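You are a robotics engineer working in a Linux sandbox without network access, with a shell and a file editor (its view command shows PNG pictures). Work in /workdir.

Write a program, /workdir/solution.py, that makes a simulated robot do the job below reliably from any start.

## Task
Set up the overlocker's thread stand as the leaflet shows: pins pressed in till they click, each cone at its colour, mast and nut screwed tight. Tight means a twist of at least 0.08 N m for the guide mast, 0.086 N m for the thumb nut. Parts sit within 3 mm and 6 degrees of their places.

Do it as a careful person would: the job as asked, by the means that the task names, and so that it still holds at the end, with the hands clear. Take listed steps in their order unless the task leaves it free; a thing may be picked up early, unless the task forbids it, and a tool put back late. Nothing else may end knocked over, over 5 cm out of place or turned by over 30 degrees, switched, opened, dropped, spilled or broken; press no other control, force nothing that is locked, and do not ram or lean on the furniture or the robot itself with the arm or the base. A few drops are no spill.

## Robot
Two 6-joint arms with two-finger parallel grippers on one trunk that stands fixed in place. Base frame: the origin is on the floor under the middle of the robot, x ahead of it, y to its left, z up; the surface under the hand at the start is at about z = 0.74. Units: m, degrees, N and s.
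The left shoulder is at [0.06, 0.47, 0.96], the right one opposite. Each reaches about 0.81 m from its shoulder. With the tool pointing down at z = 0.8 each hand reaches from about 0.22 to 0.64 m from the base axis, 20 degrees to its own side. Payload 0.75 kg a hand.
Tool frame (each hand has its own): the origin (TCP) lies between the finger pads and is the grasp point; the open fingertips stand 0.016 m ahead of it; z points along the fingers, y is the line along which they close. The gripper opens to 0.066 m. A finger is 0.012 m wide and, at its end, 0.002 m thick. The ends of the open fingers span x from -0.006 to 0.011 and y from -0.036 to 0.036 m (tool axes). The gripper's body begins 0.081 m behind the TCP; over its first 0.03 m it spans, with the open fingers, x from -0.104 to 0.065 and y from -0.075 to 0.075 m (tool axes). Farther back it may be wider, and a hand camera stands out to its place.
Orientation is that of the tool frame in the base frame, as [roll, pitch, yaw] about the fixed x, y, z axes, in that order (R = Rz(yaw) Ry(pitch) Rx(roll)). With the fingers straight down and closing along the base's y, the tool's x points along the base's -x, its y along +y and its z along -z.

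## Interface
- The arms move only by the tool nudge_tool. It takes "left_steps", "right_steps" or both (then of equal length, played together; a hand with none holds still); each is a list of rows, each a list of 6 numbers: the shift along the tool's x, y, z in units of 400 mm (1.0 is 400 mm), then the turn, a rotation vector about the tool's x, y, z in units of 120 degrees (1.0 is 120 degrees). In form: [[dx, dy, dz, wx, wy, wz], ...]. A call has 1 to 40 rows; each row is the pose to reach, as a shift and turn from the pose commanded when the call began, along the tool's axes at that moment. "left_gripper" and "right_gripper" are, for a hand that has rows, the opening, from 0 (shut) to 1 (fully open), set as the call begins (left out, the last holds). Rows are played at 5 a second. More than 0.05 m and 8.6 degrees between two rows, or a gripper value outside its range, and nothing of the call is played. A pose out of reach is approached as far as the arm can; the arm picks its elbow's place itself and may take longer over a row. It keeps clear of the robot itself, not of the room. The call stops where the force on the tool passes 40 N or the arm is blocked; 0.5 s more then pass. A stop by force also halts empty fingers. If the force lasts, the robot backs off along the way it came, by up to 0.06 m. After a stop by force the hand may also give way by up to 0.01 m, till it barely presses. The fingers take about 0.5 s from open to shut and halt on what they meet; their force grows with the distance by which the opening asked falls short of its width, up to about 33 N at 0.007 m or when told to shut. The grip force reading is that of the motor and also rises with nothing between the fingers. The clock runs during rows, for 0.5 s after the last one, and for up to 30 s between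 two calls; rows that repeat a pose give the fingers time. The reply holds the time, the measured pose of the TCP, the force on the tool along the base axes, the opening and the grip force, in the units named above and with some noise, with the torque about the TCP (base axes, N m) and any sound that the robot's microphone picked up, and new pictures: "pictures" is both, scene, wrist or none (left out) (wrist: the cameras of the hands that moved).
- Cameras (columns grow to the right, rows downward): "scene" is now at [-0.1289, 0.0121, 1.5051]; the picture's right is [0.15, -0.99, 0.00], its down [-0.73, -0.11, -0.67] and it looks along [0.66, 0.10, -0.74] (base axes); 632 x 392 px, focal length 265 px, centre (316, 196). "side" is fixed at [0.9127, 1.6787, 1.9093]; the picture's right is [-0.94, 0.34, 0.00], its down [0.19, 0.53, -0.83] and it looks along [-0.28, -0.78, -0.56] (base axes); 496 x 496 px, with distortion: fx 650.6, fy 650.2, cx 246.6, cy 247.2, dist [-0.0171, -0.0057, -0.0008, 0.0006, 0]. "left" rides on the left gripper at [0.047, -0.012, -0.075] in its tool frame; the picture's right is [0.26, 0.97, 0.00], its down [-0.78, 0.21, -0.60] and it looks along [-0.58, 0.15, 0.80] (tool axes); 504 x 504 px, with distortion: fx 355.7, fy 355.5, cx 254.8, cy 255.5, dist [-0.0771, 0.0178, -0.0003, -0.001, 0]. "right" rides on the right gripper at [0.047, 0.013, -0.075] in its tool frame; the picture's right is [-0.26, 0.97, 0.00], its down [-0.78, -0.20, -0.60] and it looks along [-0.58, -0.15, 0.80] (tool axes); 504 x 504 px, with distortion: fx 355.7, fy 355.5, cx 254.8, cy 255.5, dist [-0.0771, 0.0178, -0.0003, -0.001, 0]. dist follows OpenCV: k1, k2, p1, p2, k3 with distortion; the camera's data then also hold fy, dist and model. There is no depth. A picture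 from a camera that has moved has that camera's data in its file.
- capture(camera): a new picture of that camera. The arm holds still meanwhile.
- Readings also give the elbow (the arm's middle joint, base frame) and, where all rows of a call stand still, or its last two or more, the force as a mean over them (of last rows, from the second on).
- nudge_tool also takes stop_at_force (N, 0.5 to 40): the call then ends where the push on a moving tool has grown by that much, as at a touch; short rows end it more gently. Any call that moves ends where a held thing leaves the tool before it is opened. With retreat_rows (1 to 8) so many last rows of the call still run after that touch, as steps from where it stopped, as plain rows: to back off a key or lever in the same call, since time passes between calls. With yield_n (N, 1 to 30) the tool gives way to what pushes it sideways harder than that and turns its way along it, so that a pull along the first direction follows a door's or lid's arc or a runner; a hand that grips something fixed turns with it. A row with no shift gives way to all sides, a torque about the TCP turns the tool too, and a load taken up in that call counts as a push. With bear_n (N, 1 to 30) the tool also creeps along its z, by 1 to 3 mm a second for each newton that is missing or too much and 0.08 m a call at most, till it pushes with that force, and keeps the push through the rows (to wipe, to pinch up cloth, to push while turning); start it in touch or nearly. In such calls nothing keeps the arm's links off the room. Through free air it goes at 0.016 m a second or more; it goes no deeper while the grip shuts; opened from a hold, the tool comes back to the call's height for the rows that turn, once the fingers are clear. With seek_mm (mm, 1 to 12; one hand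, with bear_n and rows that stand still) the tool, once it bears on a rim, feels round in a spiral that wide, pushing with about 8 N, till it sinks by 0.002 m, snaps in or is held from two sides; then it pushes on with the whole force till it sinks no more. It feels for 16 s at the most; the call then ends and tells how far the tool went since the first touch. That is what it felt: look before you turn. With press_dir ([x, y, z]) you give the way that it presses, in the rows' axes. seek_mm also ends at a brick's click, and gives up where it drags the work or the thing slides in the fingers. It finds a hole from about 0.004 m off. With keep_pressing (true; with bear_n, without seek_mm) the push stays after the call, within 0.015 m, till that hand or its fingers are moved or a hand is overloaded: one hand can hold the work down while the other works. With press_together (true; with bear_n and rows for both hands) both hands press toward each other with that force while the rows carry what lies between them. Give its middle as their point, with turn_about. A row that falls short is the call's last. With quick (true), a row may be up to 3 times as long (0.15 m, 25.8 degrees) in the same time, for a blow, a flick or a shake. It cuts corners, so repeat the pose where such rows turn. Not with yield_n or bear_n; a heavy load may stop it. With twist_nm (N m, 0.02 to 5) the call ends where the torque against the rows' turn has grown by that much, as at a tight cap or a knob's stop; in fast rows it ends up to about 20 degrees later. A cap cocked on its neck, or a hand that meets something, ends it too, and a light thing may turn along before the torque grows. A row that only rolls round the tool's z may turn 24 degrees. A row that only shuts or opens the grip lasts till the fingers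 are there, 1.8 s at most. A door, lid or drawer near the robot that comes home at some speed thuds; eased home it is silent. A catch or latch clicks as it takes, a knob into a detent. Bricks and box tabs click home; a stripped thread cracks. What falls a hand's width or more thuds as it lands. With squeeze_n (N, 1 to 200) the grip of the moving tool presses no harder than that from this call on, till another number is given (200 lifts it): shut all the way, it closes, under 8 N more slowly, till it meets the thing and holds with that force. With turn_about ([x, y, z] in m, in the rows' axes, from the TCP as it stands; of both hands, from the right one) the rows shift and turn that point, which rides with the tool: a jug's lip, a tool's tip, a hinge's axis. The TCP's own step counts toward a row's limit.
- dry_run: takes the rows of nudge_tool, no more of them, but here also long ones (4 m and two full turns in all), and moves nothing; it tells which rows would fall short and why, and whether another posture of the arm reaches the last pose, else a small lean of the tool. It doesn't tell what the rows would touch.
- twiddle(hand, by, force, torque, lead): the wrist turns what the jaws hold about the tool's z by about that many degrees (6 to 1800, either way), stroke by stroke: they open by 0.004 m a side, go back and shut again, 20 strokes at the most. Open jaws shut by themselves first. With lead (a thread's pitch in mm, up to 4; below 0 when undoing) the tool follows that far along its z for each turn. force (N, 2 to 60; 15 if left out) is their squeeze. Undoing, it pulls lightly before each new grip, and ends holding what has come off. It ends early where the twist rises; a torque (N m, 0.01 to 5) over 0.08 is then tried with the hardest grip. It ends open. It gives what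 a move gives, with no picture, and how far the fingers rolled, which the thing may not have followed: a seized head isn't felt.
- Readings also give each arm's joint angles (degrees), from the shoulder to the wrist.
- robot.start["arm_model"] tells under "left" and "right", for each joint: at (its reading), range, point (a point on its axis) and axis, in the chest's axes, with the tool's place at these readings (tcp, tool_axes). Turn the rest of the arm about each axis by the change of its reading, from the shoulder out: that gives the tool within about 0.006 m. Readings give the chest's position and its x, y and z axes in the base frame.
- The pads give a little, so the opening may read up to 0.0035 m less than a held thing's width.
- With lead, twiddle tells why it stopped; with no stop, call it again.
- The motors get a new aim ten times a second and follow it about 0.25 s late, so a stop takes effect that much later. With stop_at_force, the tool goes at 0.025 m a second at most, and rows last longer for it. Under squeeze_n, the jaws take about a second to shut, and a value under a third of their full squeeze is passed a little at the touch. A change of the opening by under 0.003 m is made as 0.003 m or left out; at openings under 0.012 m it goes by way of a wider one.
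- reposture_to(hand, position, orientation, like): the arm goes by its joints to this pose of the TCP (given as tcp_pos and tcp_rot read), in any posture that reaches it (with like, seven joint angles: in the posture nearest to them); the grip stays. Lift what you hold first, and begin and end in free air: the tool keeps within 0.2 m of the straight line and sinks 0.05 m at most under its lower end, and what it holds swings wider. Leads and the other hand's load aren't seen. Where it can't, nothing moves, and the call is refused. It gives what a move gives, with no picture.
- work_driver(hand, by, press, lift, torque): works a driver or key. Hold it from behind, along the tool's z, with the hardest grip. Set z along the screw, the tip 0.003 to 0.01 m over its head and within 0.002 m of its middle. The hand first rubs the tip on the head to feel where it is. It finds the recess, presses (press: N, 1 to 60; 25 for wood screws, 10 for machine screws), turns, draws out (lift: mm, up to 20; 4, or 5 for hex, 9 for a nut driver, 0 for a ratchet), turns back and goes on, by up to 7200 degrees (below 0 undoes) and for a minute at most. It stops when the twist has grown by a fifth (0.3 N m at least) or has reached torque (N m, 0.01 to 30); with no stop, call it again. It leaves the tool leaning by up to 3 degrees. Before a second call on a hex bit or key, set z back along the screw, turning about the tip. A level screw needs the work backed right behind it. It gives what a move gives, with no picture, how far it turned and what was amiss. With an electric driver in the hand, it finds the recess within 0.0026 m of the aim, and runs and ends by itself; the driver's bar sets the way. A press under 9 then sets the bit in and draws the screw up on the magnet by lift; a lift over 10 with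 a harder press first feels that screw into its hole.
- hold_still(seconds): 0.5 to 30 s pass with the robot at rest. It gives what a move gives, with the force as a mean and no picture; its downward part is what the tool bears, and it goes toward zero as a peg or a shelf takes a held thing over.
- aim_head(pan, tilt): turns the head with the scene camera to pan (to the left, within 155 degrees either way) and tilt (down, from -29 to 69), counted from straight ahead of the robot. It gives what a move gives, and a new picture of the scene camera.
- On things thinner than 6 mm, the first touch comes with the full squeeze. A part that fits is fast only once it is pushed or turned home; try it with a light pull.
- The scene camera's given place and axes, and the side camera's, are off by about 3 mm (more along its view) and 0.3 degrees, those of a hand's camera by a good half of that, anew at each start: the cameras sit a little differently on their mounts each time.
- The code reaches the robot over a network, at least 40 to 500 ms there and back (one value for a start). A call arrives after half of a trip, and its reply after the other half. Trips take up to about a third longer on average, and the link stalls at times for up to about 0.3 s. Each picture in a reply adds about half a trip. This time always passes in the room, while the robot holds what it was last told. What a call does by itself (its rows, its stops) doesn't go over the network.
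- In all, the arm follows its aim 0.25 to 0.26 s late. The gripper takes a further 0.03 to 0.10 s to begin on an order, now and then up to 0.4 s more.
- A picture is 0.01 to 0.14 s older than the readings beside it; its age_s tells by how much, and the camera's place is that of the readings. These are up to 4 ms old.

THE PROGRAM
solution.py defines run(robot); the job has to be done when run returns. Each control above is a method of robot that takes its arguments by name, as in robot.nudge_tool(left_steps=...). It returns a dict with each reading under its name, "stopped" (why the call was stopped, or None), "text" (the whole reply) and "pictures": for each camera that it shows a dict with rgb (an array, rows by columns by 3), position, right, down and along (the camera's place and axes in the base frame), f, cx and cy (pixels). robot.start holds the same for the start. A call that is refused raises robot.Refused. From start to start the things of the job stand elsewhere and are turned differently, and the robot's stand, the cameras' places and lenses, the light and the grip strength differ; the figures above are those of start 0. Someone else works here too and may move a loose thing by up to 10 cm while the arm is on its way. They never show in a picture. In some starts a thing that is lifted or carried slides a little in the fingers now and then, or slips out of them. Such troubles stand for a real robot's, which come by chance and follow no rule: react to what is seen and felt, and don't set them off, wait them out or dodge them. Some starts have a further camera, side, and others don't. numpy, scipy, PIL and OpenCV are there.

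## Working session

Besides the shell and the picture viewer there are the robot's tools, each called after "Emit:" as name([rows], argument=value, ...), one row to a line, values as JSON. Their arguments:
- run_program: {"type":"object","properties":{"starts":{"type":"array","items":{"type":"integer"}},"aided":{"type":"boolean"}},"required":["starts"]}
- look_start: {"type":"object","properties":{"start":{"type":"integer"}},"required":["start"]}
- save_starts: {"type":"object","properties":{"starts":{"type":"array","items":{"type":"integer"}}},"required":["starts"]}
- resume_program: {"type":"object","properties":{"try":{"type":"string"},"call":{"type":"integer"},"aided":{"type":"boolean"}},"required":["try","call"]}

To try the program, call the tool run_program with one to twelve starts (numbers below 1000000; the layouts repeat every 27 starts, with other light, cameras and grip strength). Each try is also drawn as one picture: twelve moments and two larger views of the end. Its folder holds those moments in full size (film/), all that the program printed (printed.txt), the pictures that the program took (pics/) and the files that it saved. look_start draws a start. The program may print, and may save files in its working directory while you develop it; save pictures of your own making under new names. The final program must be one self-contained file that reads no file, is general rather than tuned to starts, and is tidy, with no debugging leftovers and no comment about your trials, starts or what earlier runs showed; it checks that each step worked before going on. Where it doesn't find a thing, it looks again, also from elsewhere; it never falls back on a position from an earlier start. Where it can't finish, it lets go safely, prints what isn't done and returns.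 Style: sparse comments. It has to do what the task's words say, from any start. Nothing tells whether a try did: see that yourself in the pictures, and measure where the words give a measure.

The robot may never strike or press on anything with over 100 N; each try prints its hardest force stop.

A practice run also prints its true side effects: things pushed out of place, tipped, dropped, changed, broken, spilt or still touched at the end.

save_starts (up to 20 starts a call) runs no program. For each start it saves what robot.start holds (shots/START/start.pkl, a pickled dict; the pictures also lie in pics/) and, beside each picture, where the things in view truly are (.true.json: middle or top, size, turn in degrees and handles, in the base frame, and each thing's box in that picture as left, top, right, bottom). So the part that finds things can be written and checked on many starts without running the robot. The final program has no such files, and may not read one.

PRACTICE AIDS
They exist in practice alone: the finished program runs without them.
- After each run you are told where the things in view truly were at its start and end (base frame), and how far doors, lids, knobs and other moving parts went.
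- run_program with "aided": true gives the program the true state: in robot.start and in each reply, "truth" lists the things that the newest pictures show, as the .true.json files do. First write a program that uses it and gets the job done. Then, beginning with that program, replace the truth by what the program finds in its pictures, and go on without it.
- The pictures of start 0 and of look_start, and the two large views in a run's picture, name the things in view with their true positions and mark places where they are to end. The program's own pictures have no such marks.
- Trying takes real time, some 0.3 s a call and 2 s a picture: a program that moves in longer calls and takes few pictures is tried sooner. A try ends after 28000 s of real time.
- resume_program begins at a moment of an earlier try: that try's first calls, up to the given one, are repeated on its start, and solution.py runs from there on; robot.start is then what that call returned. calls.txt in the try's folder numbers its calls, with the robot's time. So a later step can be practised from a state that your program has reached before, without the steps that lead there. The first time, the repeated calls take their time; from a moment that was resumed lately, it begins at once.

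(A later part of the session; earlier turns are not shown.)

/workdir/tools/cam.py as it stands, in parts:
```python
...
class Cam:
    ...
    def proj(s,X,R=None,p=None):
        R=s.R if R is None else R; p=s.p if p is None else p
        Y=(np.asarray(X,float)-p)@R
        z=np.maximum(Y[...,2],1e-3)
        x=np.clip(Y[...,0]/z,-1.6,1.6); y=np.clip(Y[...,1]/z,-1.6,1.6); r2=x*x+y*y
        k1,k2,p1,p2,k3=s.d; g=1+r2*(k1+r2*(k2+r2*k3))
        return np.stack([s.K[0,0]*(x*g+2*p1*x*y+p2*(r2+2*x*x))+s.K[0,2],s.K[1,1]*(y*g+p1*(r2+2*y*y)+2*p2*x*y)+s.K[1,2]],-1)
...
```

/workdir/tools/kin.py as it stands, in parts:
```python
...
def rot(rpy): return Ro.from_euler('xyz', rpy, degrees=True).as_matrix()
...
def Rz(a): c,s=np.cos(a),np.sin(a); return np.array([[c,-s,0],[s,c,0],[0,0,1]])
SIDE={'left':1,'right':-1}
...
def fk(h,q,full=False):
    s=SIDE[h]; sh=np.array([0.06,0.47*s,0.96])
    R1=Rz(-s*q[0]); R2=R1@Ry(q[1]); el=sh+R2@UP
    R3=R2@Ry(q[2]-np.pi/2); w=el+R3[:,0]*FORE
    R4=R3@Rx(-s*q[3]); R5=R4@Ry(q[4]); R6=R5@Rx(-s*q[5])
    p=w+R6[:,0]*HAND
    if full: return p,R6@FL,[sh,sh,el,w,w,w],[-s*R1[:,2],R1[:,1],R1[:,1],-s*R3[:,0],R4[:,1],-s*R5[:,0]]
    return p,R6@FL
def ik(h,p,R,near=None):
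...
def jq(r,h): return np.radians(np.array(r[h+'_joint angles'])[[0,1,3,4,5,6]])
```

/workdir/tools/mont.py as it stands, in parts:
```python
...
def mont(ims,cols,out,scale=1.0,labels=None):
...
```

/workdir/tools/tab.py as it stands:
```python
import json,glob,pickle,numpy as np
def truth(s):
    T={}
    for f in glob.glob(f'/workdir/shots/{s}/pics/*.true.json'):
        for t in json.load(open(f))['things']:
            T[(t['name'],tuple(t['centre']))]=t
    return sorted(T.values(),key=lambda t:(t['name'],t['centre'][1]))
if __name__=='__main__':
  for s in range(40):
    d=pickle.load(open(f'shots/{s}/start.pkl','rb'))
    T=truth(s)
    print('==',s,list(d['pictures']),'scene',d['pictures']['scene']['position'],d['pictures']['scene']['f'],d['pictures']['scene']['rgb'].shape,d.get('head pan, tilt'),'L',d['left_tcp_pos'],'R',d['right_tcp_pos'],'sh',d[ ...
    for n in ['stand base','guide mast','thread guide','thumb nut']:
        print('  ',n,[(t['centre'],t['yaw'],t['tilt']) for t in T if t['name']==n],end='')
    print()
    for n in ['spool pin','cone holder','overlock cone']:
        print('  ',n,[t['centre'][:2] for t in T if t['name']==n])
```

View /workdir/v/a.png

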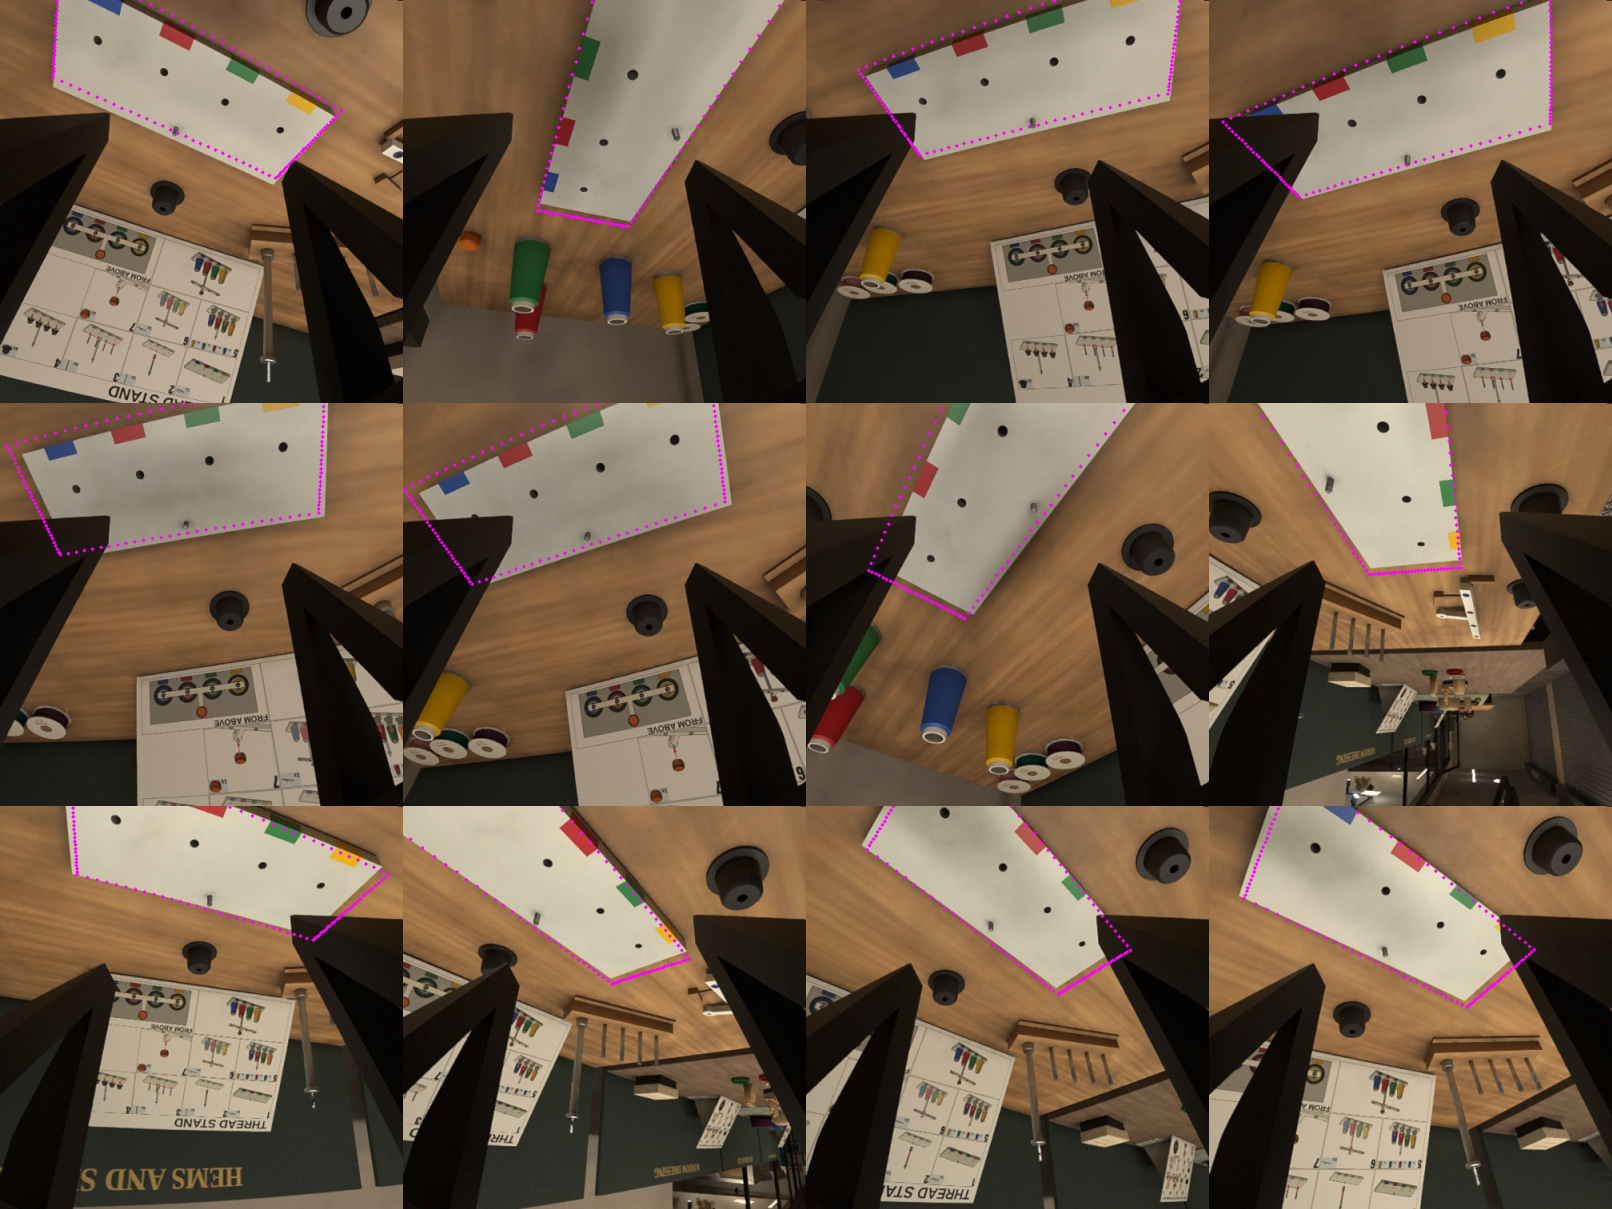

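```bash
cd /workdir; cat > tools/fit0.py <<'E'
from kin import *; from cam import *
from scipy.ndimage import map_coordinates
def seg(a,b,n):
    a,b=np.array(a,float),np.array(b,float); t=(np.arange(n)+.5)/n
    return a+t[:,None]*(b-a),np.tile((b-a)/np.linalg.norm(b-a),(n,1))
def ring(c,r,n,sgn=1):
    a=np.arange(n)*2*np.pi/n
    return np.array(c)+r*np.c_[np.cos(a),np.sin(a),0*a],sgn*np.c_[-np.sin(a),np.cos(a),0*a]
def base_model(G,inner=True):
    hx,hy,hr,lw,ly=G
    E=[seg([.15,-.06,0],[.15,.06,0],24),seg([.15,.06,0],[-.15,.06,0],50),seg([-.15,.06,0],[-.15,-.06,0],24)]
    xs=np.array([-1.5,-.5,.5,1.5])*hx
    b=np.r_[-.15,np.c_[xs-lw,xs+lw].ravel(),.15].reshape(-1,2)
    for u,v in b: E.append(seg([u+.002,-.06,0],[v-.002,-.06,0],7))
    if inner:
      for x in xs:
        E.append(ring([x,hy,0],hr,12,-1))
        E+= [seg([x-lw,-.059,0],[x-lw,ly-.001,0],3),seg([x-lw+.001,ly,0],[x+lw-.001,ly,0],6),seg([x+lw,ly-.001,0],[x+lw,-.059,0],3)]
    return np.concatenate([e[0] for e in E]),np.concatenate([e[1] for e in E])
def measure(c,W,X,T,rng):
    u=c.proj(X); t=c.proj(X+T*1e-4)-u; t/=np.linalg.norm(t,axis=1)[:,None]+1e-12
    n=np.c_[t[:,1],-t[:,0]]
    s=np.arange(-rng,rng+.1,.5)
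    P=u[:,None]+s[None,:,None]*n[:,None]
    ins=(P>1).all((1,2))&(P<W.shape[0]-2).all((1,2))
    v=sum(map_coordinates(W,[(P+k*t[:,None])[...,1],(P+k*t[:,None])[...,0]],order=1) for k in (-.7,0,.7))/3
    g=v[:,4:]-v[:,:-4]; s=s[2:-2]
    k=np.argmax(g*np.exp(-(s/rng)**2*.7),1); i=np.arange(len(k)); ok=ins&(k>0)&(k<len(s)-1); k=np.clip(k,1,len(s)-2)
    a,b,d=g[i,k-1],g[i,k],g[i,k+1]
    off=s[k]+.5*np.clip(.5*(a-d)/np.minimum(a-2*b+d,-1e-6),-1,1)
    ok&=(b>10)&(v[i,np.maximum(k-2,0)]>22)|(b>10)&False|ok&(b>10)&(np.arange(len(k))<0)
    return u+n*off[:,None],n,ins&(b>10)&(k>0)
def pnp(c,W,X,T,sched,mask=None):
    for rng in sched:
        m,n,ok=measure(c,W,X,T,rng)
        if mask is not None:
            mi=np.clip(m.round().astype(int),0,503); ok&=~mask[mi[:,1],mi[:,0]]
        for it in range(4):
            def f(x): return ((c.proj(X,Ro.from_rotvec(x[:3]).as_matrix()@c.R,c.p+x[3:])-m)*n).sum(1)[ok]
            r=f(np.zeros(6)); J=np.array([(f(e*1e-5)-r)/1e-5 for e in np.eye(6)]).T
            sg=max(rng/4,.5) if it>0 else rng/2
            w=1/(1+(r/sg)**2)**2
            H=J.T@(J*w[:,None])+np.diag([1/.05**2]*3+[1/.02**2]*3)*(rng/3)**2
            x=-np.linalg.solve(H,J.T@(w*r))
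            c.R=Ro.from_rotvec(x[:3]).as_matrix()@c.R; c.p=c.p+x[3:]
    r=((c.proj(X)-m)*n).sum(1); ok&=np.abs(r)<1
    return m,n,ok,r,H
def white(c): return cv2.GaussianBlur(c.rgb.min(2).astype(np.float32),(0,0),.6)
E
python3 - <<'E'
import sys,pickle; sys.path.insert(0,'tools')
from fit0 import *; from mont import mont
L=pickle.load(open('runs/006_start0/log.pkl','rb'))
V=[r for r in L if r['pictures']]
ims=[]
for r in (V[8],V[4],V[16]):
    c=Cam(r['pictures'][r['hand']]); Rb=Rz(np.radians(-89)); pb=np.array([.416,.091,.76])
    c.R=Rb.T@c.R; c.p=Rb.T@(c.p-pb)
    X,T=base_model([.072,-.015,.004,.015,-.045],False)
    m,n,ok,res,H=pnp(c,white(c),X,T,[24,16,8,4,3,3]); print(ok.sum(),res[ok].std(),c.p)
    gx,gy=np.meshgrid(np.arange(-640,640)*.00025,-np.arange(-280,280)*.00025)
    u=c.proj(np.stack([gx,gy,0*gx],-1)).astype(np.float32)
    im=cv2.remap(c.rgb[:,:,::-1],u[...,0],u[...,1],cv2.INTER_CUBIC)
    im[::40,::4]=(255,0,0); im[::4,::40]=(255,0,0)
    ims.append(im)
mont(ims[:2],1,'v/a.png')
E
```

```text
108 0.07620390289948885 [-0.03409676 -0.14363966  0.27893227]
94 0.06311400961475314 [-0.13123961 -0.0733594   0.21959664]
99 0.11792230047919008 [-0.04882578 -0.05737669  0.3087999 ]
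```

View /workdir/v/a.png

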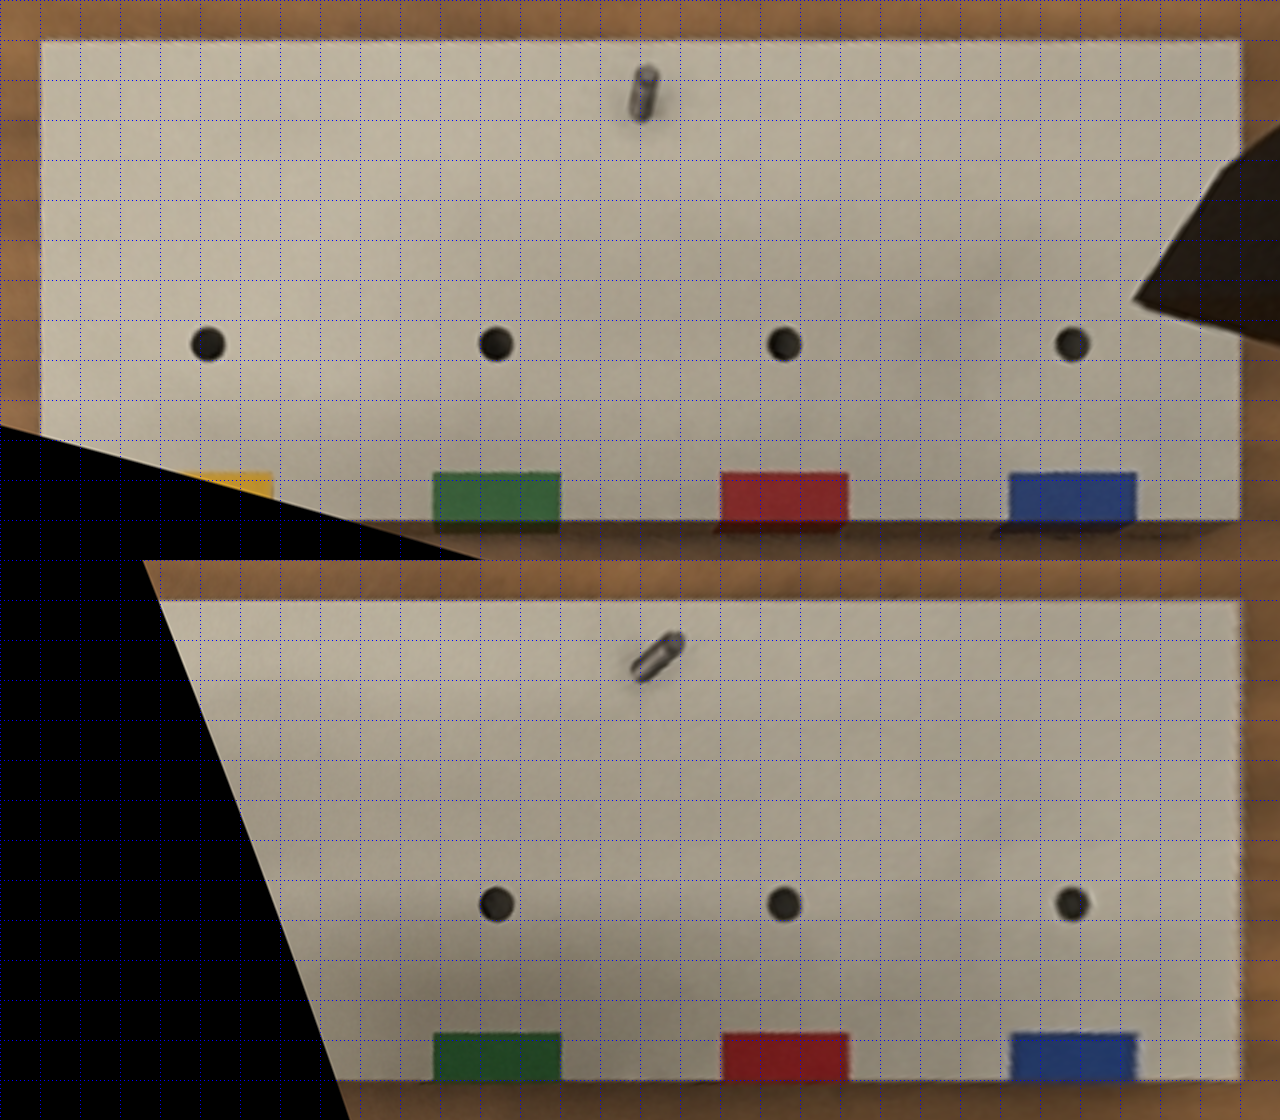

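```bash
cd /workdir; cat > tools/calib1.py <<'E'
import sys,pickle; sys.path.insert(0,'tools')
from fit0 import *; from mont import mont
from tab import truth
out={}
for run,s in [(a.split(':')[0],int(a.split(':')[1])) for a in sys.argv[1:]]:
    L=pickle.load(open(f'runs/{run}_start{s}/log.pkl','rb'))
    B=[t for t in truth(s%27) if t['name']=='stand base'][0]
    Rb=Rz(np.radians(B['yaw'])); pb=np.r_[B['centre'][:2],.76]
    D=[]
    for i,r in enumerate(L):
        if not r['pictures']: continue
        h=r['hand']; c=Cam(r['pictures'][h]); R0,p0=c.R.copy(),c.p.copy()
        c.R=Rb.T@c.R; c.p=Rb.T@(c.p-pb)
        W=white(c)
        X,T=base_model([.072,-.016,.0043,.016,-.048],False)
        pnp(c,W,X,T,[30,24,16,8])
        X,T=base_model([.072,-.016,.0043,.016,-.048])
        m,n,ok,res,H=pnp(c,W,X,T,[8,6,4,3,3])
        R=Rb@c.R; p=Rb@c.p+pb
        if ok.sum()>110 and res[ok].std()<.3:
            D.append(dict(h=h,q=ik(h,np.array(r[h+'_tcp_pos']),rot(r[h+'_tcp_rot']),jq(r,h)),qj=jq(r,h),qc=ik(h,*r['cmd']),qprev=jq(L[i-1],h),R0=R0,p0=p0,R=R,p=p,H=H,Rb=Rb,tag=r['tag'],P=np.array(r[h+'_tcp_pos']),RT=rot(r[h+'_tcp_rot'])))
            if s==0: print(h[0],r['tag'],ok.sum(),round(res[ok].std(),2),np.round((p-p0)*1e3,1),np.round(Ro.from_matrix(R@R0.T).as_rotvec(degrees=True),1),np.round(np.degrees(jq(r,h))))
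    print(s,len(D)); out[s]=D
pickle.dump(out,open('v/calib.pkl','wb'))
E
python3 tools/calib1.py 006:0 006:7 006:12
```

```text
l view 211 0.15 [-0.2  6.1  4.9] [-0.8  2.  -0.6] [ 62.  15.  86. -14.  71.  77.]
l view 192 0.16 [1.  7.  3.2] [-0.1  1.5  0.4] [ 69.   7. 120. -38.  43.  85.]
l view 136 0.12 [3.  5.8 3.2] [-0.8  0.7  0.5] [ 48.  15. 115.  -6.  21.  24.]
l view 190 0.13 [0.8 5.6 4.2] [-0.9  1.7 -0.5] [ 58.  19.  86. -14.  66.  36.]
l view 166 0.13 [2.9 3.1 3.3] [-1.4  1.1 -0.1] [ 44.  12. 105.   5.  50. -44.]
l view 163 0.14 [5.9 4.7 4. ] [-1.3 -0.6  0.9] [  22.    2.  136.   76.   31. -117.]
l view 190 0.12 [1.5 4.9 3.5] [-1.1  1.3 -0.3] [ 51.   3. 108.  -5.  55.  16.]
l again 188 0.13 [1.5 4.9 3.7] [-1.1  1.3 -0.3] [ 51.   3. 108.  -5.  55.  16.]
l view 196 0.12 [0.9 5.6 4. ] [-0.9  1.7 -0.5] [ 58.  14.  89. -12.  66.  31.]
l view 124 0.16 [3.6 3.7 3.7] [-1.7  1.5 -1.1] [ 45.  38.  51.  -0.  91. -34.]
l view 196 0.11 [1.1 5.1 3.6] [-1.   1.5 -0.5] [ 56.   6. 100.  -8.  63.  16.]
l view 197 0.13 [0.9 5.8 5.4] [-1.6  1.6 -0.7] [51. 24. 79. -0. 77. 45.]
l view 181 0.12 [1.1 5.1 4. ] [-1.   1.6 -0.2] [ 56.  11. 101. -12.  58.  27.]
l view 117 0.13 [2.5 4.2 3.9] [-1.5  1.5 -0.6] [ 50.  40.  63.  -0.  77. -10.]
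l view 190 0.15 [1.3 5.6 4.8] [-1.7  1.4 -1.1] [45. 26. 66. -0. 87. 22.]
l view 134 0.14 [3.1 4.9 4.2] [-1.6  1.6 -1.2] [47. 38. 50. -0. 92. -7.]
l view 153 0.13 [1.7 4.4 4.2] [-1.7  1.4 -0.8] [47. 30. 69. -0. 83.  4.]
l view 181 0.15 [1.2 5.8 4.3] [-1.   1.5 -0.2] [ 57.  23.  90. -10.  57.  46.]
l view 172 0.13 [1.1 5.3 4.2] [-1.8  1.3 -0.9] [44. 25. 72. -0. 83. 11.]
l view 168 0.16 [3.3 2.9 3.2] [-1.7  1.6 -0.4] [ 45.  29.  79.  -0.  74. -40.]
l again 167 0.14 [3.3 2.8 3.3] [-1.6  1.6 -0.4] [ 45.  29.  79.  -0.  74. -40.]
l view 129 0.12 [3.3 3.9 3.7] [-1.6  1.6 -0.9] [ 45.  32.  63.  -0.  84. -25.]
r view 141 0.11 [-0.5  3.2  4.3] [ 0.9  0.3 -0.8] [ 53.  40.  51.   4.  76. -12.]
r view 146 0.17 [0.8 1.6 5.3] [ 0.9  0.5 -0.4] [ 78.  39.  79. -53.  51. 115.]
r view 149 0.15 [-2.1  2.3  5.1] [ 0.7  0.3 -0.9] [ 53.  29.  84.  18.  41. -54.]
r view 229 0.15 [0.9 2.7 5.4] [ 1.1  0.3 -0.7] [ 65.  25.  83. -15.  47.  53.]
r view 216 0.21 [-1.5  2.9  5. ] [ 0.8  0.9 -0.4] [ 73.  10. 123. -72.  24.  93.]
r view 178 0.15 [0.2 3.6 4.3] [ 1.1  0.4 -0.5] [ 73.  30.  71. -28.  64.  47.]
r again 173 0.15 [0.2 3.7 4.3] [ 1.1  0.4 -0.5] [ 73.  30.  71. -28.  64.  46.]
r view 139 0.15 [0.9 1.6 5.3] [ 0.9  0.5 -0.3] [ 77.  36.  82. -53.  51. 116.]
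r view 145 0.11 [1.2 3.4 4.4] [ 1.   0.2 -0.7] [62. 54. 37. -3. 74. 26.]
r view 151 0.13 [-0.9  3.8  4.6] [ 1.   0.5 -0.7] [ 65.  26.  85. -12.  42.   9.]
r view 164 0.15 [-1.1  3.8  4.6] [ 1.   0.6 -0.7] [ 68.  23.  88. -16.  43.   8.]
r view 141 0.11 [0.9 2.4 4.9] [ 1.1  0.2 -0.6] [ 64.  23.  86. -19.  45.  60.]
r view 170 0.16 [0.7 3.5 5.1] [ 1.1  0.4 -0.6] [ 68.  33.  84. -23.  39.  51.]
r view 161 0.13 [-0.6  3.4  4.2] [ 1.   0.3 -0.7] [58. 31. 60. -1. 74. -4.]
r again 163 0.13 [-0.4  3.5  4. ] [ 1.   0.3 -0.7] [58. 31. 60. -1. 75. -4.]
r view 165 0.2 [-0.7  2.9  4.7] [ 0.9  0.7 -0.4] [ 71.  34.  92. -60.  33.  83.]
r view 190 0.16 [0.1 3.4 4.4] [ 1.   0.3 -0.8] [57. 33. 61.  4. 73.  4.]
r view 222 0.19 [-0.8  1.9  5.2] [ 0.8  0.9 -0.4] [ 68.  21. 115. -85.  18. 123.]
r view 177 0.17 [-1.7  2.5  5. ] [ 0.9  0.8 -0.4] [ 64.  23. 109. -75.  18.  91.]
r view 174 0.17 [-1.3  2.6  4.8] [ 0.9  0.8 -0.4] [ 67.  26. 104. -70.  20.  90.]
r again 178 0.18 [-1.3  2.6  4.7] [ 0.9  0.8 -0.4] [ 67.  27. 104. -69.  20.  89.]
r view 136 0.13 [1.5 2.2 4. ] [ 1.1  0.  -0.7] [59. 37. 48. -6. 80. 47.]
0 44
7 45
12 30
```

```bash
cd /workdir; cat > tools/calib2.py <<'E'
import sys,pickle; sys.path.insert(0,'tools')
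from kin import *
from scipy.optimize import least_squares
np.set_printoptions(suppress=True,linewidth=200,precision=2)
out=pickle.load(open('v/calib.pkl','rb'))
def grav(h,q):
    p,R,O,A=fk(h,q,True)
    M=[(1,0.8,(O[1]+O[2])/2),(2,0.7,(O[2]+O[3])/2),(4,0.9,O[3]+R[:,2]*0.09)]
    return np.array([sum(A[j]@np.cross(c-O[j],[0,0,-9.81*m]) for k,m,c in M if k>=j) for j in range(6)])
def rv(R): return Ro.from_matrix(R).as_rotvec()
def run(s,use):
    D=out[s]
    for d in D:
        d['g']=grav(d['h'],d['qj'])
        d['mR']=d['RT'].T@d['R0']; d['mp']=d['RT'].T@(d['p0']-d['P'])
        d['Lc']=np.linalg.cholesky(np.linalg.inv(np.linalg.inv(d['H'])*0.3**2+np.diag([.0008**2]*3+[.0002**2]*3)))
    N=36
    sig=np.r_[[.03]*6,[.01]*3,[.003]*3,[.01]*6,[.01]*6,[.01]*3,[.003]*3,[.003]*6]
    for k,(a,b) in dict(off=(0,6),cam=(6,12),comp=(12,18),back=(18,24),foot=(24,30),lag=(30,36)).items():
        if k not in use: sig[a:b]=1e-7
    def res(x,raw=False):
        o=[]
        for d in D:
            y=x[3:3+N] if d['h']=='left' else x[3+N:]
            y=y*sig
            q=d['q']+y[:6]+y[12:18]*d['g']+y[18:24]*np.tanh(d['g']/.05)+y[30:36]*np.tanh((d['qc']-d['q'])/.002)
            p,R=fk(d['h'],q); p0,R0=fk(d['h'],d['q']); p=p+d['P']-p0
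            sh=np.array([.06,.47*SIDE[d['h']],.9]); F=Ro.from_rotvec(y[24:27]).as_matrix(); p=F@(p-sh)+sh+y[27:30]; R=F@R
            Rc=R@Ro.from_rotvec(y[6:9]).as_matrix()@d['mR']; pc=p+R@(d['mp']+y[9:12])
            B=Rz(x[2]*.01); c=np.array([.42,0,0]); pm=B@(d['p']-c)+c+[x[0]*.001,x[1]*.001,0]; Rm=B@d['R']
            e=np.r_[d['Rb'].T@rv(Rc@Rm.T),d['Rb'].T@(pc-pm)]
            o.append(e if raw else d['Lc'].T@e)
        if raw: return np.array(o)
        return np.r_[np.concatenate(o),x]
    r=least_squares(res,np.zeros(3+2*N),max_nfev=6,loss='soft_l1',f_scale=2)
    e=res(r.x,True)
    print(s,use,'cost',round(r.cost),'rms deg',np.degrees(e[:,:3]).std(0),'mm',e[:,3:].std(0)*1e3,'base',r.x[:3])
    return r.x[3:].reshape(2,N)*sig
for s in out:
    for use in (['off','cam'],['off','cam','comp'],['off','cam','comp','back'],['off','cam','comp','foot'],['off','cam','comp','lag']):
        Y=run(s,use)
        if len(use)>=3 and use[-1]!='foot':
          for y in Y: print('   off',np.degrees(y[:6]),'cam',np.degrees(y[6:9]),y[9:12]*1e3,'comp',np.degrees(y[12:18]),np.degrees(y[18:24]+y[30:36]))
E
time python3 tools/calib2.py
```

```text
0 ['off', 'cam'] cost 479 rms deg [0.12 0.08 0.07] mm [0.59 0.6  0.47] base [-0.05 -0.14  0.5 ]
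0 ['off', 'cam', 'comp'] cost 692 rms deg [0.12 0.06 0.08] mm [0.53 1.06 0.81] base [-0.04 -0.12  0.46]
   off [-0.63 -0.38  0.21  1.99  0.14 -1.21] cam [0.17 0.01 0.11] [ 0.11  0.78 -0.13] comp [-0.   -0.06  0.1   0.01  0.01  0.  ] [ 0. -0.  0.  0. -0.  0.]
   off [-0.03 -0.23  0.07  0.41 -0.51  0.42] cam [-0.09  0.04  0.03] [-1.05  0.36 -0.24] comp [-0.   -0.02  0.   -0.01 -0.01 -0.  ] [ 0.  0. -0. -0. -0. -0.]
0 ['off', 'cam', 'comp', 'back'] cost 747 rms deg [0.12 0.07 0.08] mm [0.51 1.13 0.8 ] base [-0.04 -0.12  0.45]
   off [-0.61 -0.37  0.21  1.99  0.14 -1.21] cam [0.17 0.01 0.11] [ 0.09  0.76 -0.12] comp [ 0.   -0.06  0.1   0.    0.   -0.  ] [ 0.   -0.04  0.02  0.06  0.04  0.  ]
   off [-0.02 -0.22  0.06  0.42 -0.49  0.43] cam [-0.09  0.05  0.03] [-1.03  0.36 -0.24] comp [-0.   -0.02  0.   -0.01 -0.01 -0.  ] [ 0.   -0.02  0.01 -0.04 -0.03 -0.  ]
0 ['off', 'cam', 'comp', 'foot'] cost 622 rms deg [0.14 0.07 0.09] mm [0.64 0.87 0.7 ] base [-0.04 -0.11  0.45]
0 ['off', 'cam', 'comp', 'lag'] cost 683 rms deg [0.12 0.06 0.08] mm [0.52 1.05 0.81] base [-0.04 -0.12  0.46]
   off [-0.63 -0.38  0.2   1.98  0.14 -1.21] cam [0.17 0.01 0.11] [ 0.1   0.78 -0.13] comp [ 0.   -0.06  0.1   0.01  0.01 -0.  ] [ 0.01  0.    0.    0.02 -0.01  0.  ]
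   off [-0.03 -0.22  0.07  0.41 -0.5   0.41] cam [-0.09  0.04  0.03] [-1.06  0.36 -0.24] comp [-0.   -0.03  0.   -0.01 -0.01  0.  ] [ 0.01  0.   -0.    0.    0.   -0.01]
7 ['off', 'cam'] cost 1816 rms deg [0.25 0.22 0.15] mm [1.92 2.08 0.77] base [ 0.22 -0.03  0.16]
7 ['off', 'cam', 'comp'] cost 2099 rms deg [0.34 0.23 0.3 ] mm [1.45 2.13 1.25] base [ 0.14 -0.02  0.06]
   off [-0.02 -0.05  0.08  0.6  -0.94  1.35] cam [ 0.01 -0.07 -0.14] [ 0.42 -0.31  0.05] comp [ 0.   -0.01  0.    0.01 -0.02 -0.  ] [-0.  0.  0.  0. -0. -0.]
   off [ 0.47 -0.1  -0.26  1.03 -0.98  1.48] cam [-0.11 -0.06  0.15] [0.48 0.51 0.17] comp [-0.    0.01 -0.09  0.01  0.   -0.  ] [ 0. -0. -0.  0.  0. -0.]
7 ['off', 'cam', 'comp', 'back'] cost 2847 rms deg [0.36 0.16 0.35] mm [1.41 1.13 1.2 ] base [ 0.12 -0.03  0.02]
   off [-0.33 -0.04  0.04  0.62 -0.92  1.47] cam [ 0.01 -0.08 -0.16] [ 0.36 -0.3   0.09] comp [-0.   -0.01 -0.01  0.01 -0.02  0.  ] [-0.   -0.    0.    0.02 -0.11 -0.  ]
   off [ 0.5  -0.09 -0.26  1.06 -0.92  1.4 ] cam [-0.11 -0.06  0.14] [0.42 0.51 0.16] comp [-0.    0.01 -0.1   0.01  0.    0.  ] [ 0.   -0.01 -0.03  0.02  0.01 -0.  ]
7 ['off', 'cam', 'comp', 'foot'] cost 2434 rms deg [0.32 0.22 0.28] mm [1.42 1.63 1.5 ] base [ 0.12 -0.02  0.03]
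7 ['off', 'cam', 'comp', 'lag'] cost 2080 rms deg [0.34 0.23 0.29] mm [1.44 2.13 1.22] base [ 0.14 -0.02  0.06]
   off [-0.03 -0.05  0.08  0.6  -0.93  1.34] cam [ 0.01 -0.07 -0.14] [ 0.42 -0.31  0.05] comp [-0.   -0.01  0.    0.01 -0.02  0.  ] [-0.01  0.   -0.    0.    0.    0.  ]
   off [ 0.47 -0.1  -0.26  1.03 -0.98  1.47] cam [-0.11 -0.06  0.15] [0.48 0.51 0.17] comp [-0.    0.01 -0.09  0.01  0.   -0.  ] [ 0.    0.   -0.    0.    0.01 -0.  ]
12 ['off', 'cam'] cost 1249 rms deg [0.43 0.72 0.16] mm [1.27 2.21 1.15] base [-0.2  -0.07  0.29]
12 ['off', 'cam', 'comp'] cost 2052 rms deg [0.56 0.88 0.33] mm [1.   2.39 0.94] base [-0.12 -0.06  0.31]
   off [-0.61 -0.37 -0.15  1.52  0.7  -2.25] cam [0.08 0.02 0.24] [-0.67  0.42 -0.32] comp [ 0.    0.04  0.03 -0.01  0.02 -0.  ] [-0.  0. -0.  0.  0.  0.]
   off [-0.64 -0.03  0.01 -0.81  1.   -0.94] cam [ 0.05  0.04 -0.1 ] [-0.45 -0.36 -0.03] comp [ 0.    0.02  0.02 -0.01  0.    0.  ] [ 0. -0. -0. -0. -0.  0.]
12 ['off', 'cam', 'comp', 'back'] cost 1771 rms deg [0.52 0.82 0.28] mm [1.15 2.06 1.52] base [-0.14 -0.06  0.33]
   off [-0.63 -0.3  -0.11  1.76  0.81 -2.35] cam [0.1  0.02 0.26] [-0.83  0.38 -0.34] comp [ 0.    0.02  0.03 -0.01  0.02 -0.  ] [-0.   -0.03 -0.01  0.    0.14  0.  ]
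   off [-0.66 -0.02 -0.03 -0.87  1.12 -1.03] cam [ 0.06  0.05 -0.11] [-0.52 -0.37 -0.03] comp [ 0.    0.03  0.01 -0.01  0.    0.  ] [ 0.   -0.   -0.   -0.05 -0.01  0.  ]
12 ['off', 'cam', 'comp', 'foot'] cost 1394 rms deg [0.45 0.81 0.2 ] mm [0.98 2.19 1.4 ] base [-0.15 -0.06  0.28]
12 ['off', 'cam', 'comp', 'lag'] cost 1640 rms deg [0.52 0.83 0.26] mm [1.18 2.16 1.52] base [-0.14 -0.06  0.33]
   off [-0.67 -0.36 -0.14  1.76  0.82 -2.4 ] cam [0.08 0.02 0.26] [-0.86  0.42 -0.35] comp [ 0.    0.02  0.03 -0.01  0.01 -0.  ] [-0.01  0.02 -0.03  0.02 -0.    0.01]
   off [-0.67 -0.02 -0.04 -0.9   1.15 -1.05] cam [ 0.06  0.05 -0.11] [-0.55 -0.37 -0.02] comp [ 0.    0.03  0.01 -0.01  0.   -0.  ] [ 0.   -0.   -0.    0.01 -0.01  0.  ]
real	0m35.471s
user	0m41.704s
sys	0m0.103s
```

```bash
cd /workdir; python3 - <<'E'
s=open('tools/calib2.py').read()
s=s.replace("""    r=least_squares(res,np.zeros(3+2*N),max_nfev=6,loss='soft_l1',f_scale=2)
    e=res(r.x,True)
    print(s,use,'cost',round(r.cost),""","""    x=np.zeros(3+2*N); r0=res(x); J=np.array([(res(e*.1)-r0)/.1 for e in np.eye(len(x))]).T
    w=np.ones(len(r0))
    for it in range(12):
        rr=res(x)
        if it>1:
            n2=(rr[:6*len(D)].reshape(-1,6)**2).mean(1); w[:6*len(D)]=np.repeat(1/(1+n2/max(4,3*np.median(n2))),6)
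        x=x-np.linalg.solve(J.T@(J*w[:,None]),J.T@(w*rr))
    class r: pass
    r.x=x; good=w[:6*len(D):6]>.3; r.cost=np.median(n2)*100
    e=res(r.x,True)[good]
    print(s,use,good.sum(),len(good),'cost',round(r.cost),""")
s=s.replace("if len(use)>=3 and use[-1]!='foot':","if use[-1] in('back',):")
open('tools/calib2.py','w').write(s)
E
python3 tools/calib2.py
```

```text
0 ['off', 'cam'] 44 44 cost 32 rms deg [0.07 0.03 0.02] mm [0.16 0.3  0.3 ] base [ 1.02 -0.76  0.59]
0 ['off', 'cam', 'comp'] 44 44 cost 33 rms deg [0.07 0.03 0.02] mm [0.17 0.29 0.26] base [ 0.64 -0.71  0.62]
0 ['off', 'cam', 'comp', 'back'] 44 44 cost 36 rms deg [0.07 0.03 0.02] mm [0.17 0.29 0.26] base [ 0.6  -0.72  0.61]
   off [-0.78 -0.37  0.05  2.27  0.14 -1.42] cam [ 0.04 -0.01  0.13] [-0.09  1.93 -1.63] comp [ 0.    0.01  0.02  0.12 -0.07  0.  ] [-0.   -0.05  0.   -0.04 -0.01 -0.  ]
   off [-0.14 -0.57  0.37  0.41 -0.56  0.35] cam [-0.27  0.01 -0.01] [-2.62  0.78 -1.2 ] comp [ 0.    0.03 -0.02 -0.03 -0.11  0.  ] [ 0.   -0.08  0.03 -0.    0.03 -0.  ]
0 ['off', 'cam', 'comp', 'foot'] 44 44 cost 22 rms deg [0.06 0.03 0.02] mm [0.13 0.26 0.25] base [ 0.12 -0.11  0.58]
0 ['off', 'cam', 'comp', 'lag'] 44 44 cost 31 rms deg [0.07 0.03 0.02] mm [0.16 0.29 0.25] base [ 0.69 -0.75  0.61]
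7 ['off', 'cam'] 45 45 cost 68 rms deg [0.08 0.05 0.03] mm [0.24 0.37 0.33] base [7.39 2.33 1.16]
7 ['off', 'cam', 'comp'] 45 45 cost 70 rms deg [0.08 0.05 0.03] mm [0.25 0.4  0.27] base [6.76 1.9  1.2 ]
7 ['off', 'cam', 'comp', 'back'] 45 45 cost 67 rms deg [0.07 0.05 0.03] mm [0.25 0.41 0.26] base [6.74 1.85 1.2 ]
   off [-0.44 -0.45  0.2   0.36 -1.28  1.48] cam [-0.16  0.17 -0.13] [-0.72 -0.03  2.33] comp [ 0.    0.01  0.    0.13 -0.1   0.  ] [-0.   -0.09  0.   -0.05 -0.03 -0.  ]
   off [ 0.26 -0.26 -0.59  0.3  -1.98  1.17] cam [-0.28  0.18  0.06] [0.91 1.42 1.25] comp [0.   0.02 0.08 0.74 0.1  0.  ] [-0.   -0.08 -0.09 -0.09 -0.03 -0.  ]
7 ['off', 'cam', 'comp', 'foot'] 45 45 cost 26 rms deg [0.05 0.02 0.02] mm [0.15 0.23 0.18] base [1.24 0.11 0.82]
7 ['off', 'cam', 'comp', 'lag'] 45 45 cost 67 rms deg [0.07 0.05 0.03] mm [0.25 0.4  0.27] base [6.77 1.89 1.2 ]
12 ['off', 'cam'] 29 30 cost 62 rms deg [0.06 0.07 0.06] mm [0.31 0.33 0.32] base [-6.13 -4.06 -1.08]
12 ['off', 'cam', 'comp'] 29 30 cost 40 rms deg [0.06 0.04 0.04] mm [0.23 0.28 0.22] base [-5.52 -3.36 -1.09]
12 ['off', 'cam', 'comp', 'back'] 29 30 cost 42 rms deg [0.06 0.04 0.04] mm [0.21 0.28 0.23] base [-5.71 -3.47 -1.14]
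   off [-0.38 -0.08 -0.28  2.15  0.95 -2.93] cam [ 0.07 -0.16  0.4 ] [-1.86 -0.77 -1.36] comp [ 0.    0.    0.07 -0.25 -0.25  0.  ] [-0.   -0.01 -0.03 -0.02  0.04 -0.  ]
   off [-0.13  0.29  1.16 -1.85  3.65 -0.11] cam [-0.03  0.35 -0.03] [-2.51 -0.85 -1.71] comp [ 0.   -0.01 -0.45 -0.4   0.29  0.  ] [-0.    0.05  0.13 -0.01 -0.13 -0.  ]
12 ['off', 'cam', 'comp', 'foot'] 30 30 cost 20 rms deg [0.04 0.03 0.02] mm [0.16 0.18 0.16] base [-1.35 -0.53 -0.63]
12 ['off', 'cam', 'comp', 'lag'] 29 30 cost 36 rms deg [0.06 0.03 0.04] mm [0.21 0.28 0.19] base [-5.65 -3.38 -1.1 ]
```

```bash
cd /workdir
python3 - <<'E'
import sys,pickle; sys.path.insert(0,'tools')
from kin import *
np.set_printoptions(suppress=True,linewidth=200,precision=2)
for f in ['005_start0','006_start0','006_start7','006_start12']:
  L=pickle.load(open(f'runs/{f}/log.pkl','rb'))
  for hh in SIDE:
    E=[];T=[];V=[]
    for i,r in enumerate(L):
        h=r['hand']
        if h!=hh or i==0: continue
        qj=jq(r,h); q=ik(h,np.array(r[h+'_tcp_pos']),rot(r[h+'_tcp_rot']),qj)
        if q is None: continue
        qc=ik(h,*r['cmd'],qj)
        p,R,O,A=fk(h,q,True)
        J=np.array([np.r_[np.cross(a,p-o),a] for a,o in zip(A,O)]).T
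        T.append(J.T@np.r_[r[h+'_contact_force'],r[h+'_moment']]); E.append(np.degrees(q-qc)); V.append(np.degrees(q-jq(L[i-1],h)))
    E=np.array(E);T=np.array(T);V=np.array(V)
    o=[np.polyfit(E[:,j],T[:,j],1) for j in range(6)]
    print(f,hh,'k',np.array(o)[:,0],'b',np.array(o)[:,1],'res',np.array([np.std(T[:,j]-np.polyval(o[j],E[:,j])) for j in range(6)]))
    if f[2]=='6':
        for sg in (1,-1): print('    lag',sg,np.array([np.median(E[V[:,j]*sg>3,j]) for j in range(6)]),np.array([np.std(E[V[:,j]*sg>3,j]) for j in range(6)]))
E
```

```text
005_start0 left k [ 0.86  0.17  5.57 -0.21 -2.91  0.11] b [-0.1   0.18  0.84 -0.02  0.34 -0.01] res [0.21 1.19 1.2  0.12 1.28 0.02]
005_start0 right k [ 2.14  1.1   4.64 -0.49 -1.14 -0.14] b [ 0.02  0.05 -0.57 -0.04 -0.03  0.03] res [0.56 1.14 0.68 0.16 0.94 0.04]
006_start0 left k [ 0.29 -0.66  5.48  0.12 -2.05  0.03] b [-0.02  1.06  0.59  0.07  0.52 -0.01] res [0.39 0.81 2.84 0.17 2.6  0.03]
    lag 1 [ 0.02 -0.57 -0.37 -0.35 -0.14 -0.04] [0.15 0.23 0.34 0.36 0.34 0.3 ]
    lag -1 [ 0.17  1.57  0.53 -0.4   0.22  0.31] [0.11 0.39 0.43 0.21 0.34 0.36]
006_start0 right k [ 0.65  0.33  3.57 -0.06  0.68 -0.01] b [-0.28  0.86  0.75  0.05  0.97  0.02] res [0.77 1.41 2.44 0.2  2.13 0.06]
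    lag 1 [-0.08 -0.76 -0.24 -0.44 -0.06 -0.03] [0.09 0.21 0.39 0.53 0.31 0.28]
    lag -1 [ 0.27  1.3   0.4  -0.1   0.07  0.31] [0.28 0.83 0.46 0.18 0.37 0.39]
006_start7 left k [ 0.47  0.08  3.07  0.08 -1.48 -0.03] b [-0.1   0.51  0.79  0.04  0.74 -0.01] res [0.6  1.47 2.66 0.18 2.2  0.04]
    lag 1 [-0.14 -0.57 -0.4  -0.23  0.04 -0.09] [0.09 0.28 0.57 0.58 0.46 0.29]
    lag -1 [ 0.15  1.29  0.44 -0.05  0.21  0.14] [0.37 0.85 0.58 0.23 0.32 0.65]
006_start7 right k [ 1.04  0.03  2.65  0.3  -0.02  0.05] b [-0.01  1.01  0.45  0.02  0.07  0.01] res [0.47 1.65 2.89 0.15 2.16 0.04]
    lag 1 [-0.13 -0.37 -0.38 -0.21 -0.08 -0.16] [0.08 0.28 0.19 0.07 0.42 0.16]
    lag -1 [ 0.25  1.34  0.33 -0.    0.21  0.32] [0.05 0.57 0.49 0.19 0.25 0.16]
006_start12 left k [-0.01 -0.01 -0.02 -0.    0.04 -0.  ] b [-0.02  1.45  1.61  0.03  1.21 -0.01] res [0.73 1.38 3.91 0.2  2.71 0.03]
    lag 1 [ 0.14  0.13  0.42 -1.3  -0.42 -0.01] [ 6.66 19.58 16.67  1.45 13.05 39.69]
    lag -1 [ 0.2   2.2   1.24 -0.99 -0.23  0.42] [ 7.23  8.29 29.34 17.3  17.05 31.36]
006_start12 right k [ 0.34 -0.1   4.97 -0.14 -2.08  0.01] b [-0.11  0.75  0.11  0.04  0.22  0.01] res [0.58 1.3  2.02 0.25 2.03 0.04]
    lag 1 [-0.05 -0.68 -0.43  0.   -0.07 -0.36] [0.1  0.18 0.32 0.29 0.29 0.35]
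    lag -1 [0.11 1.25 0.35 0.41 0.26 0.2 ] [0.19 0.68 0.32 0.41 0.3  0.3 ]
```

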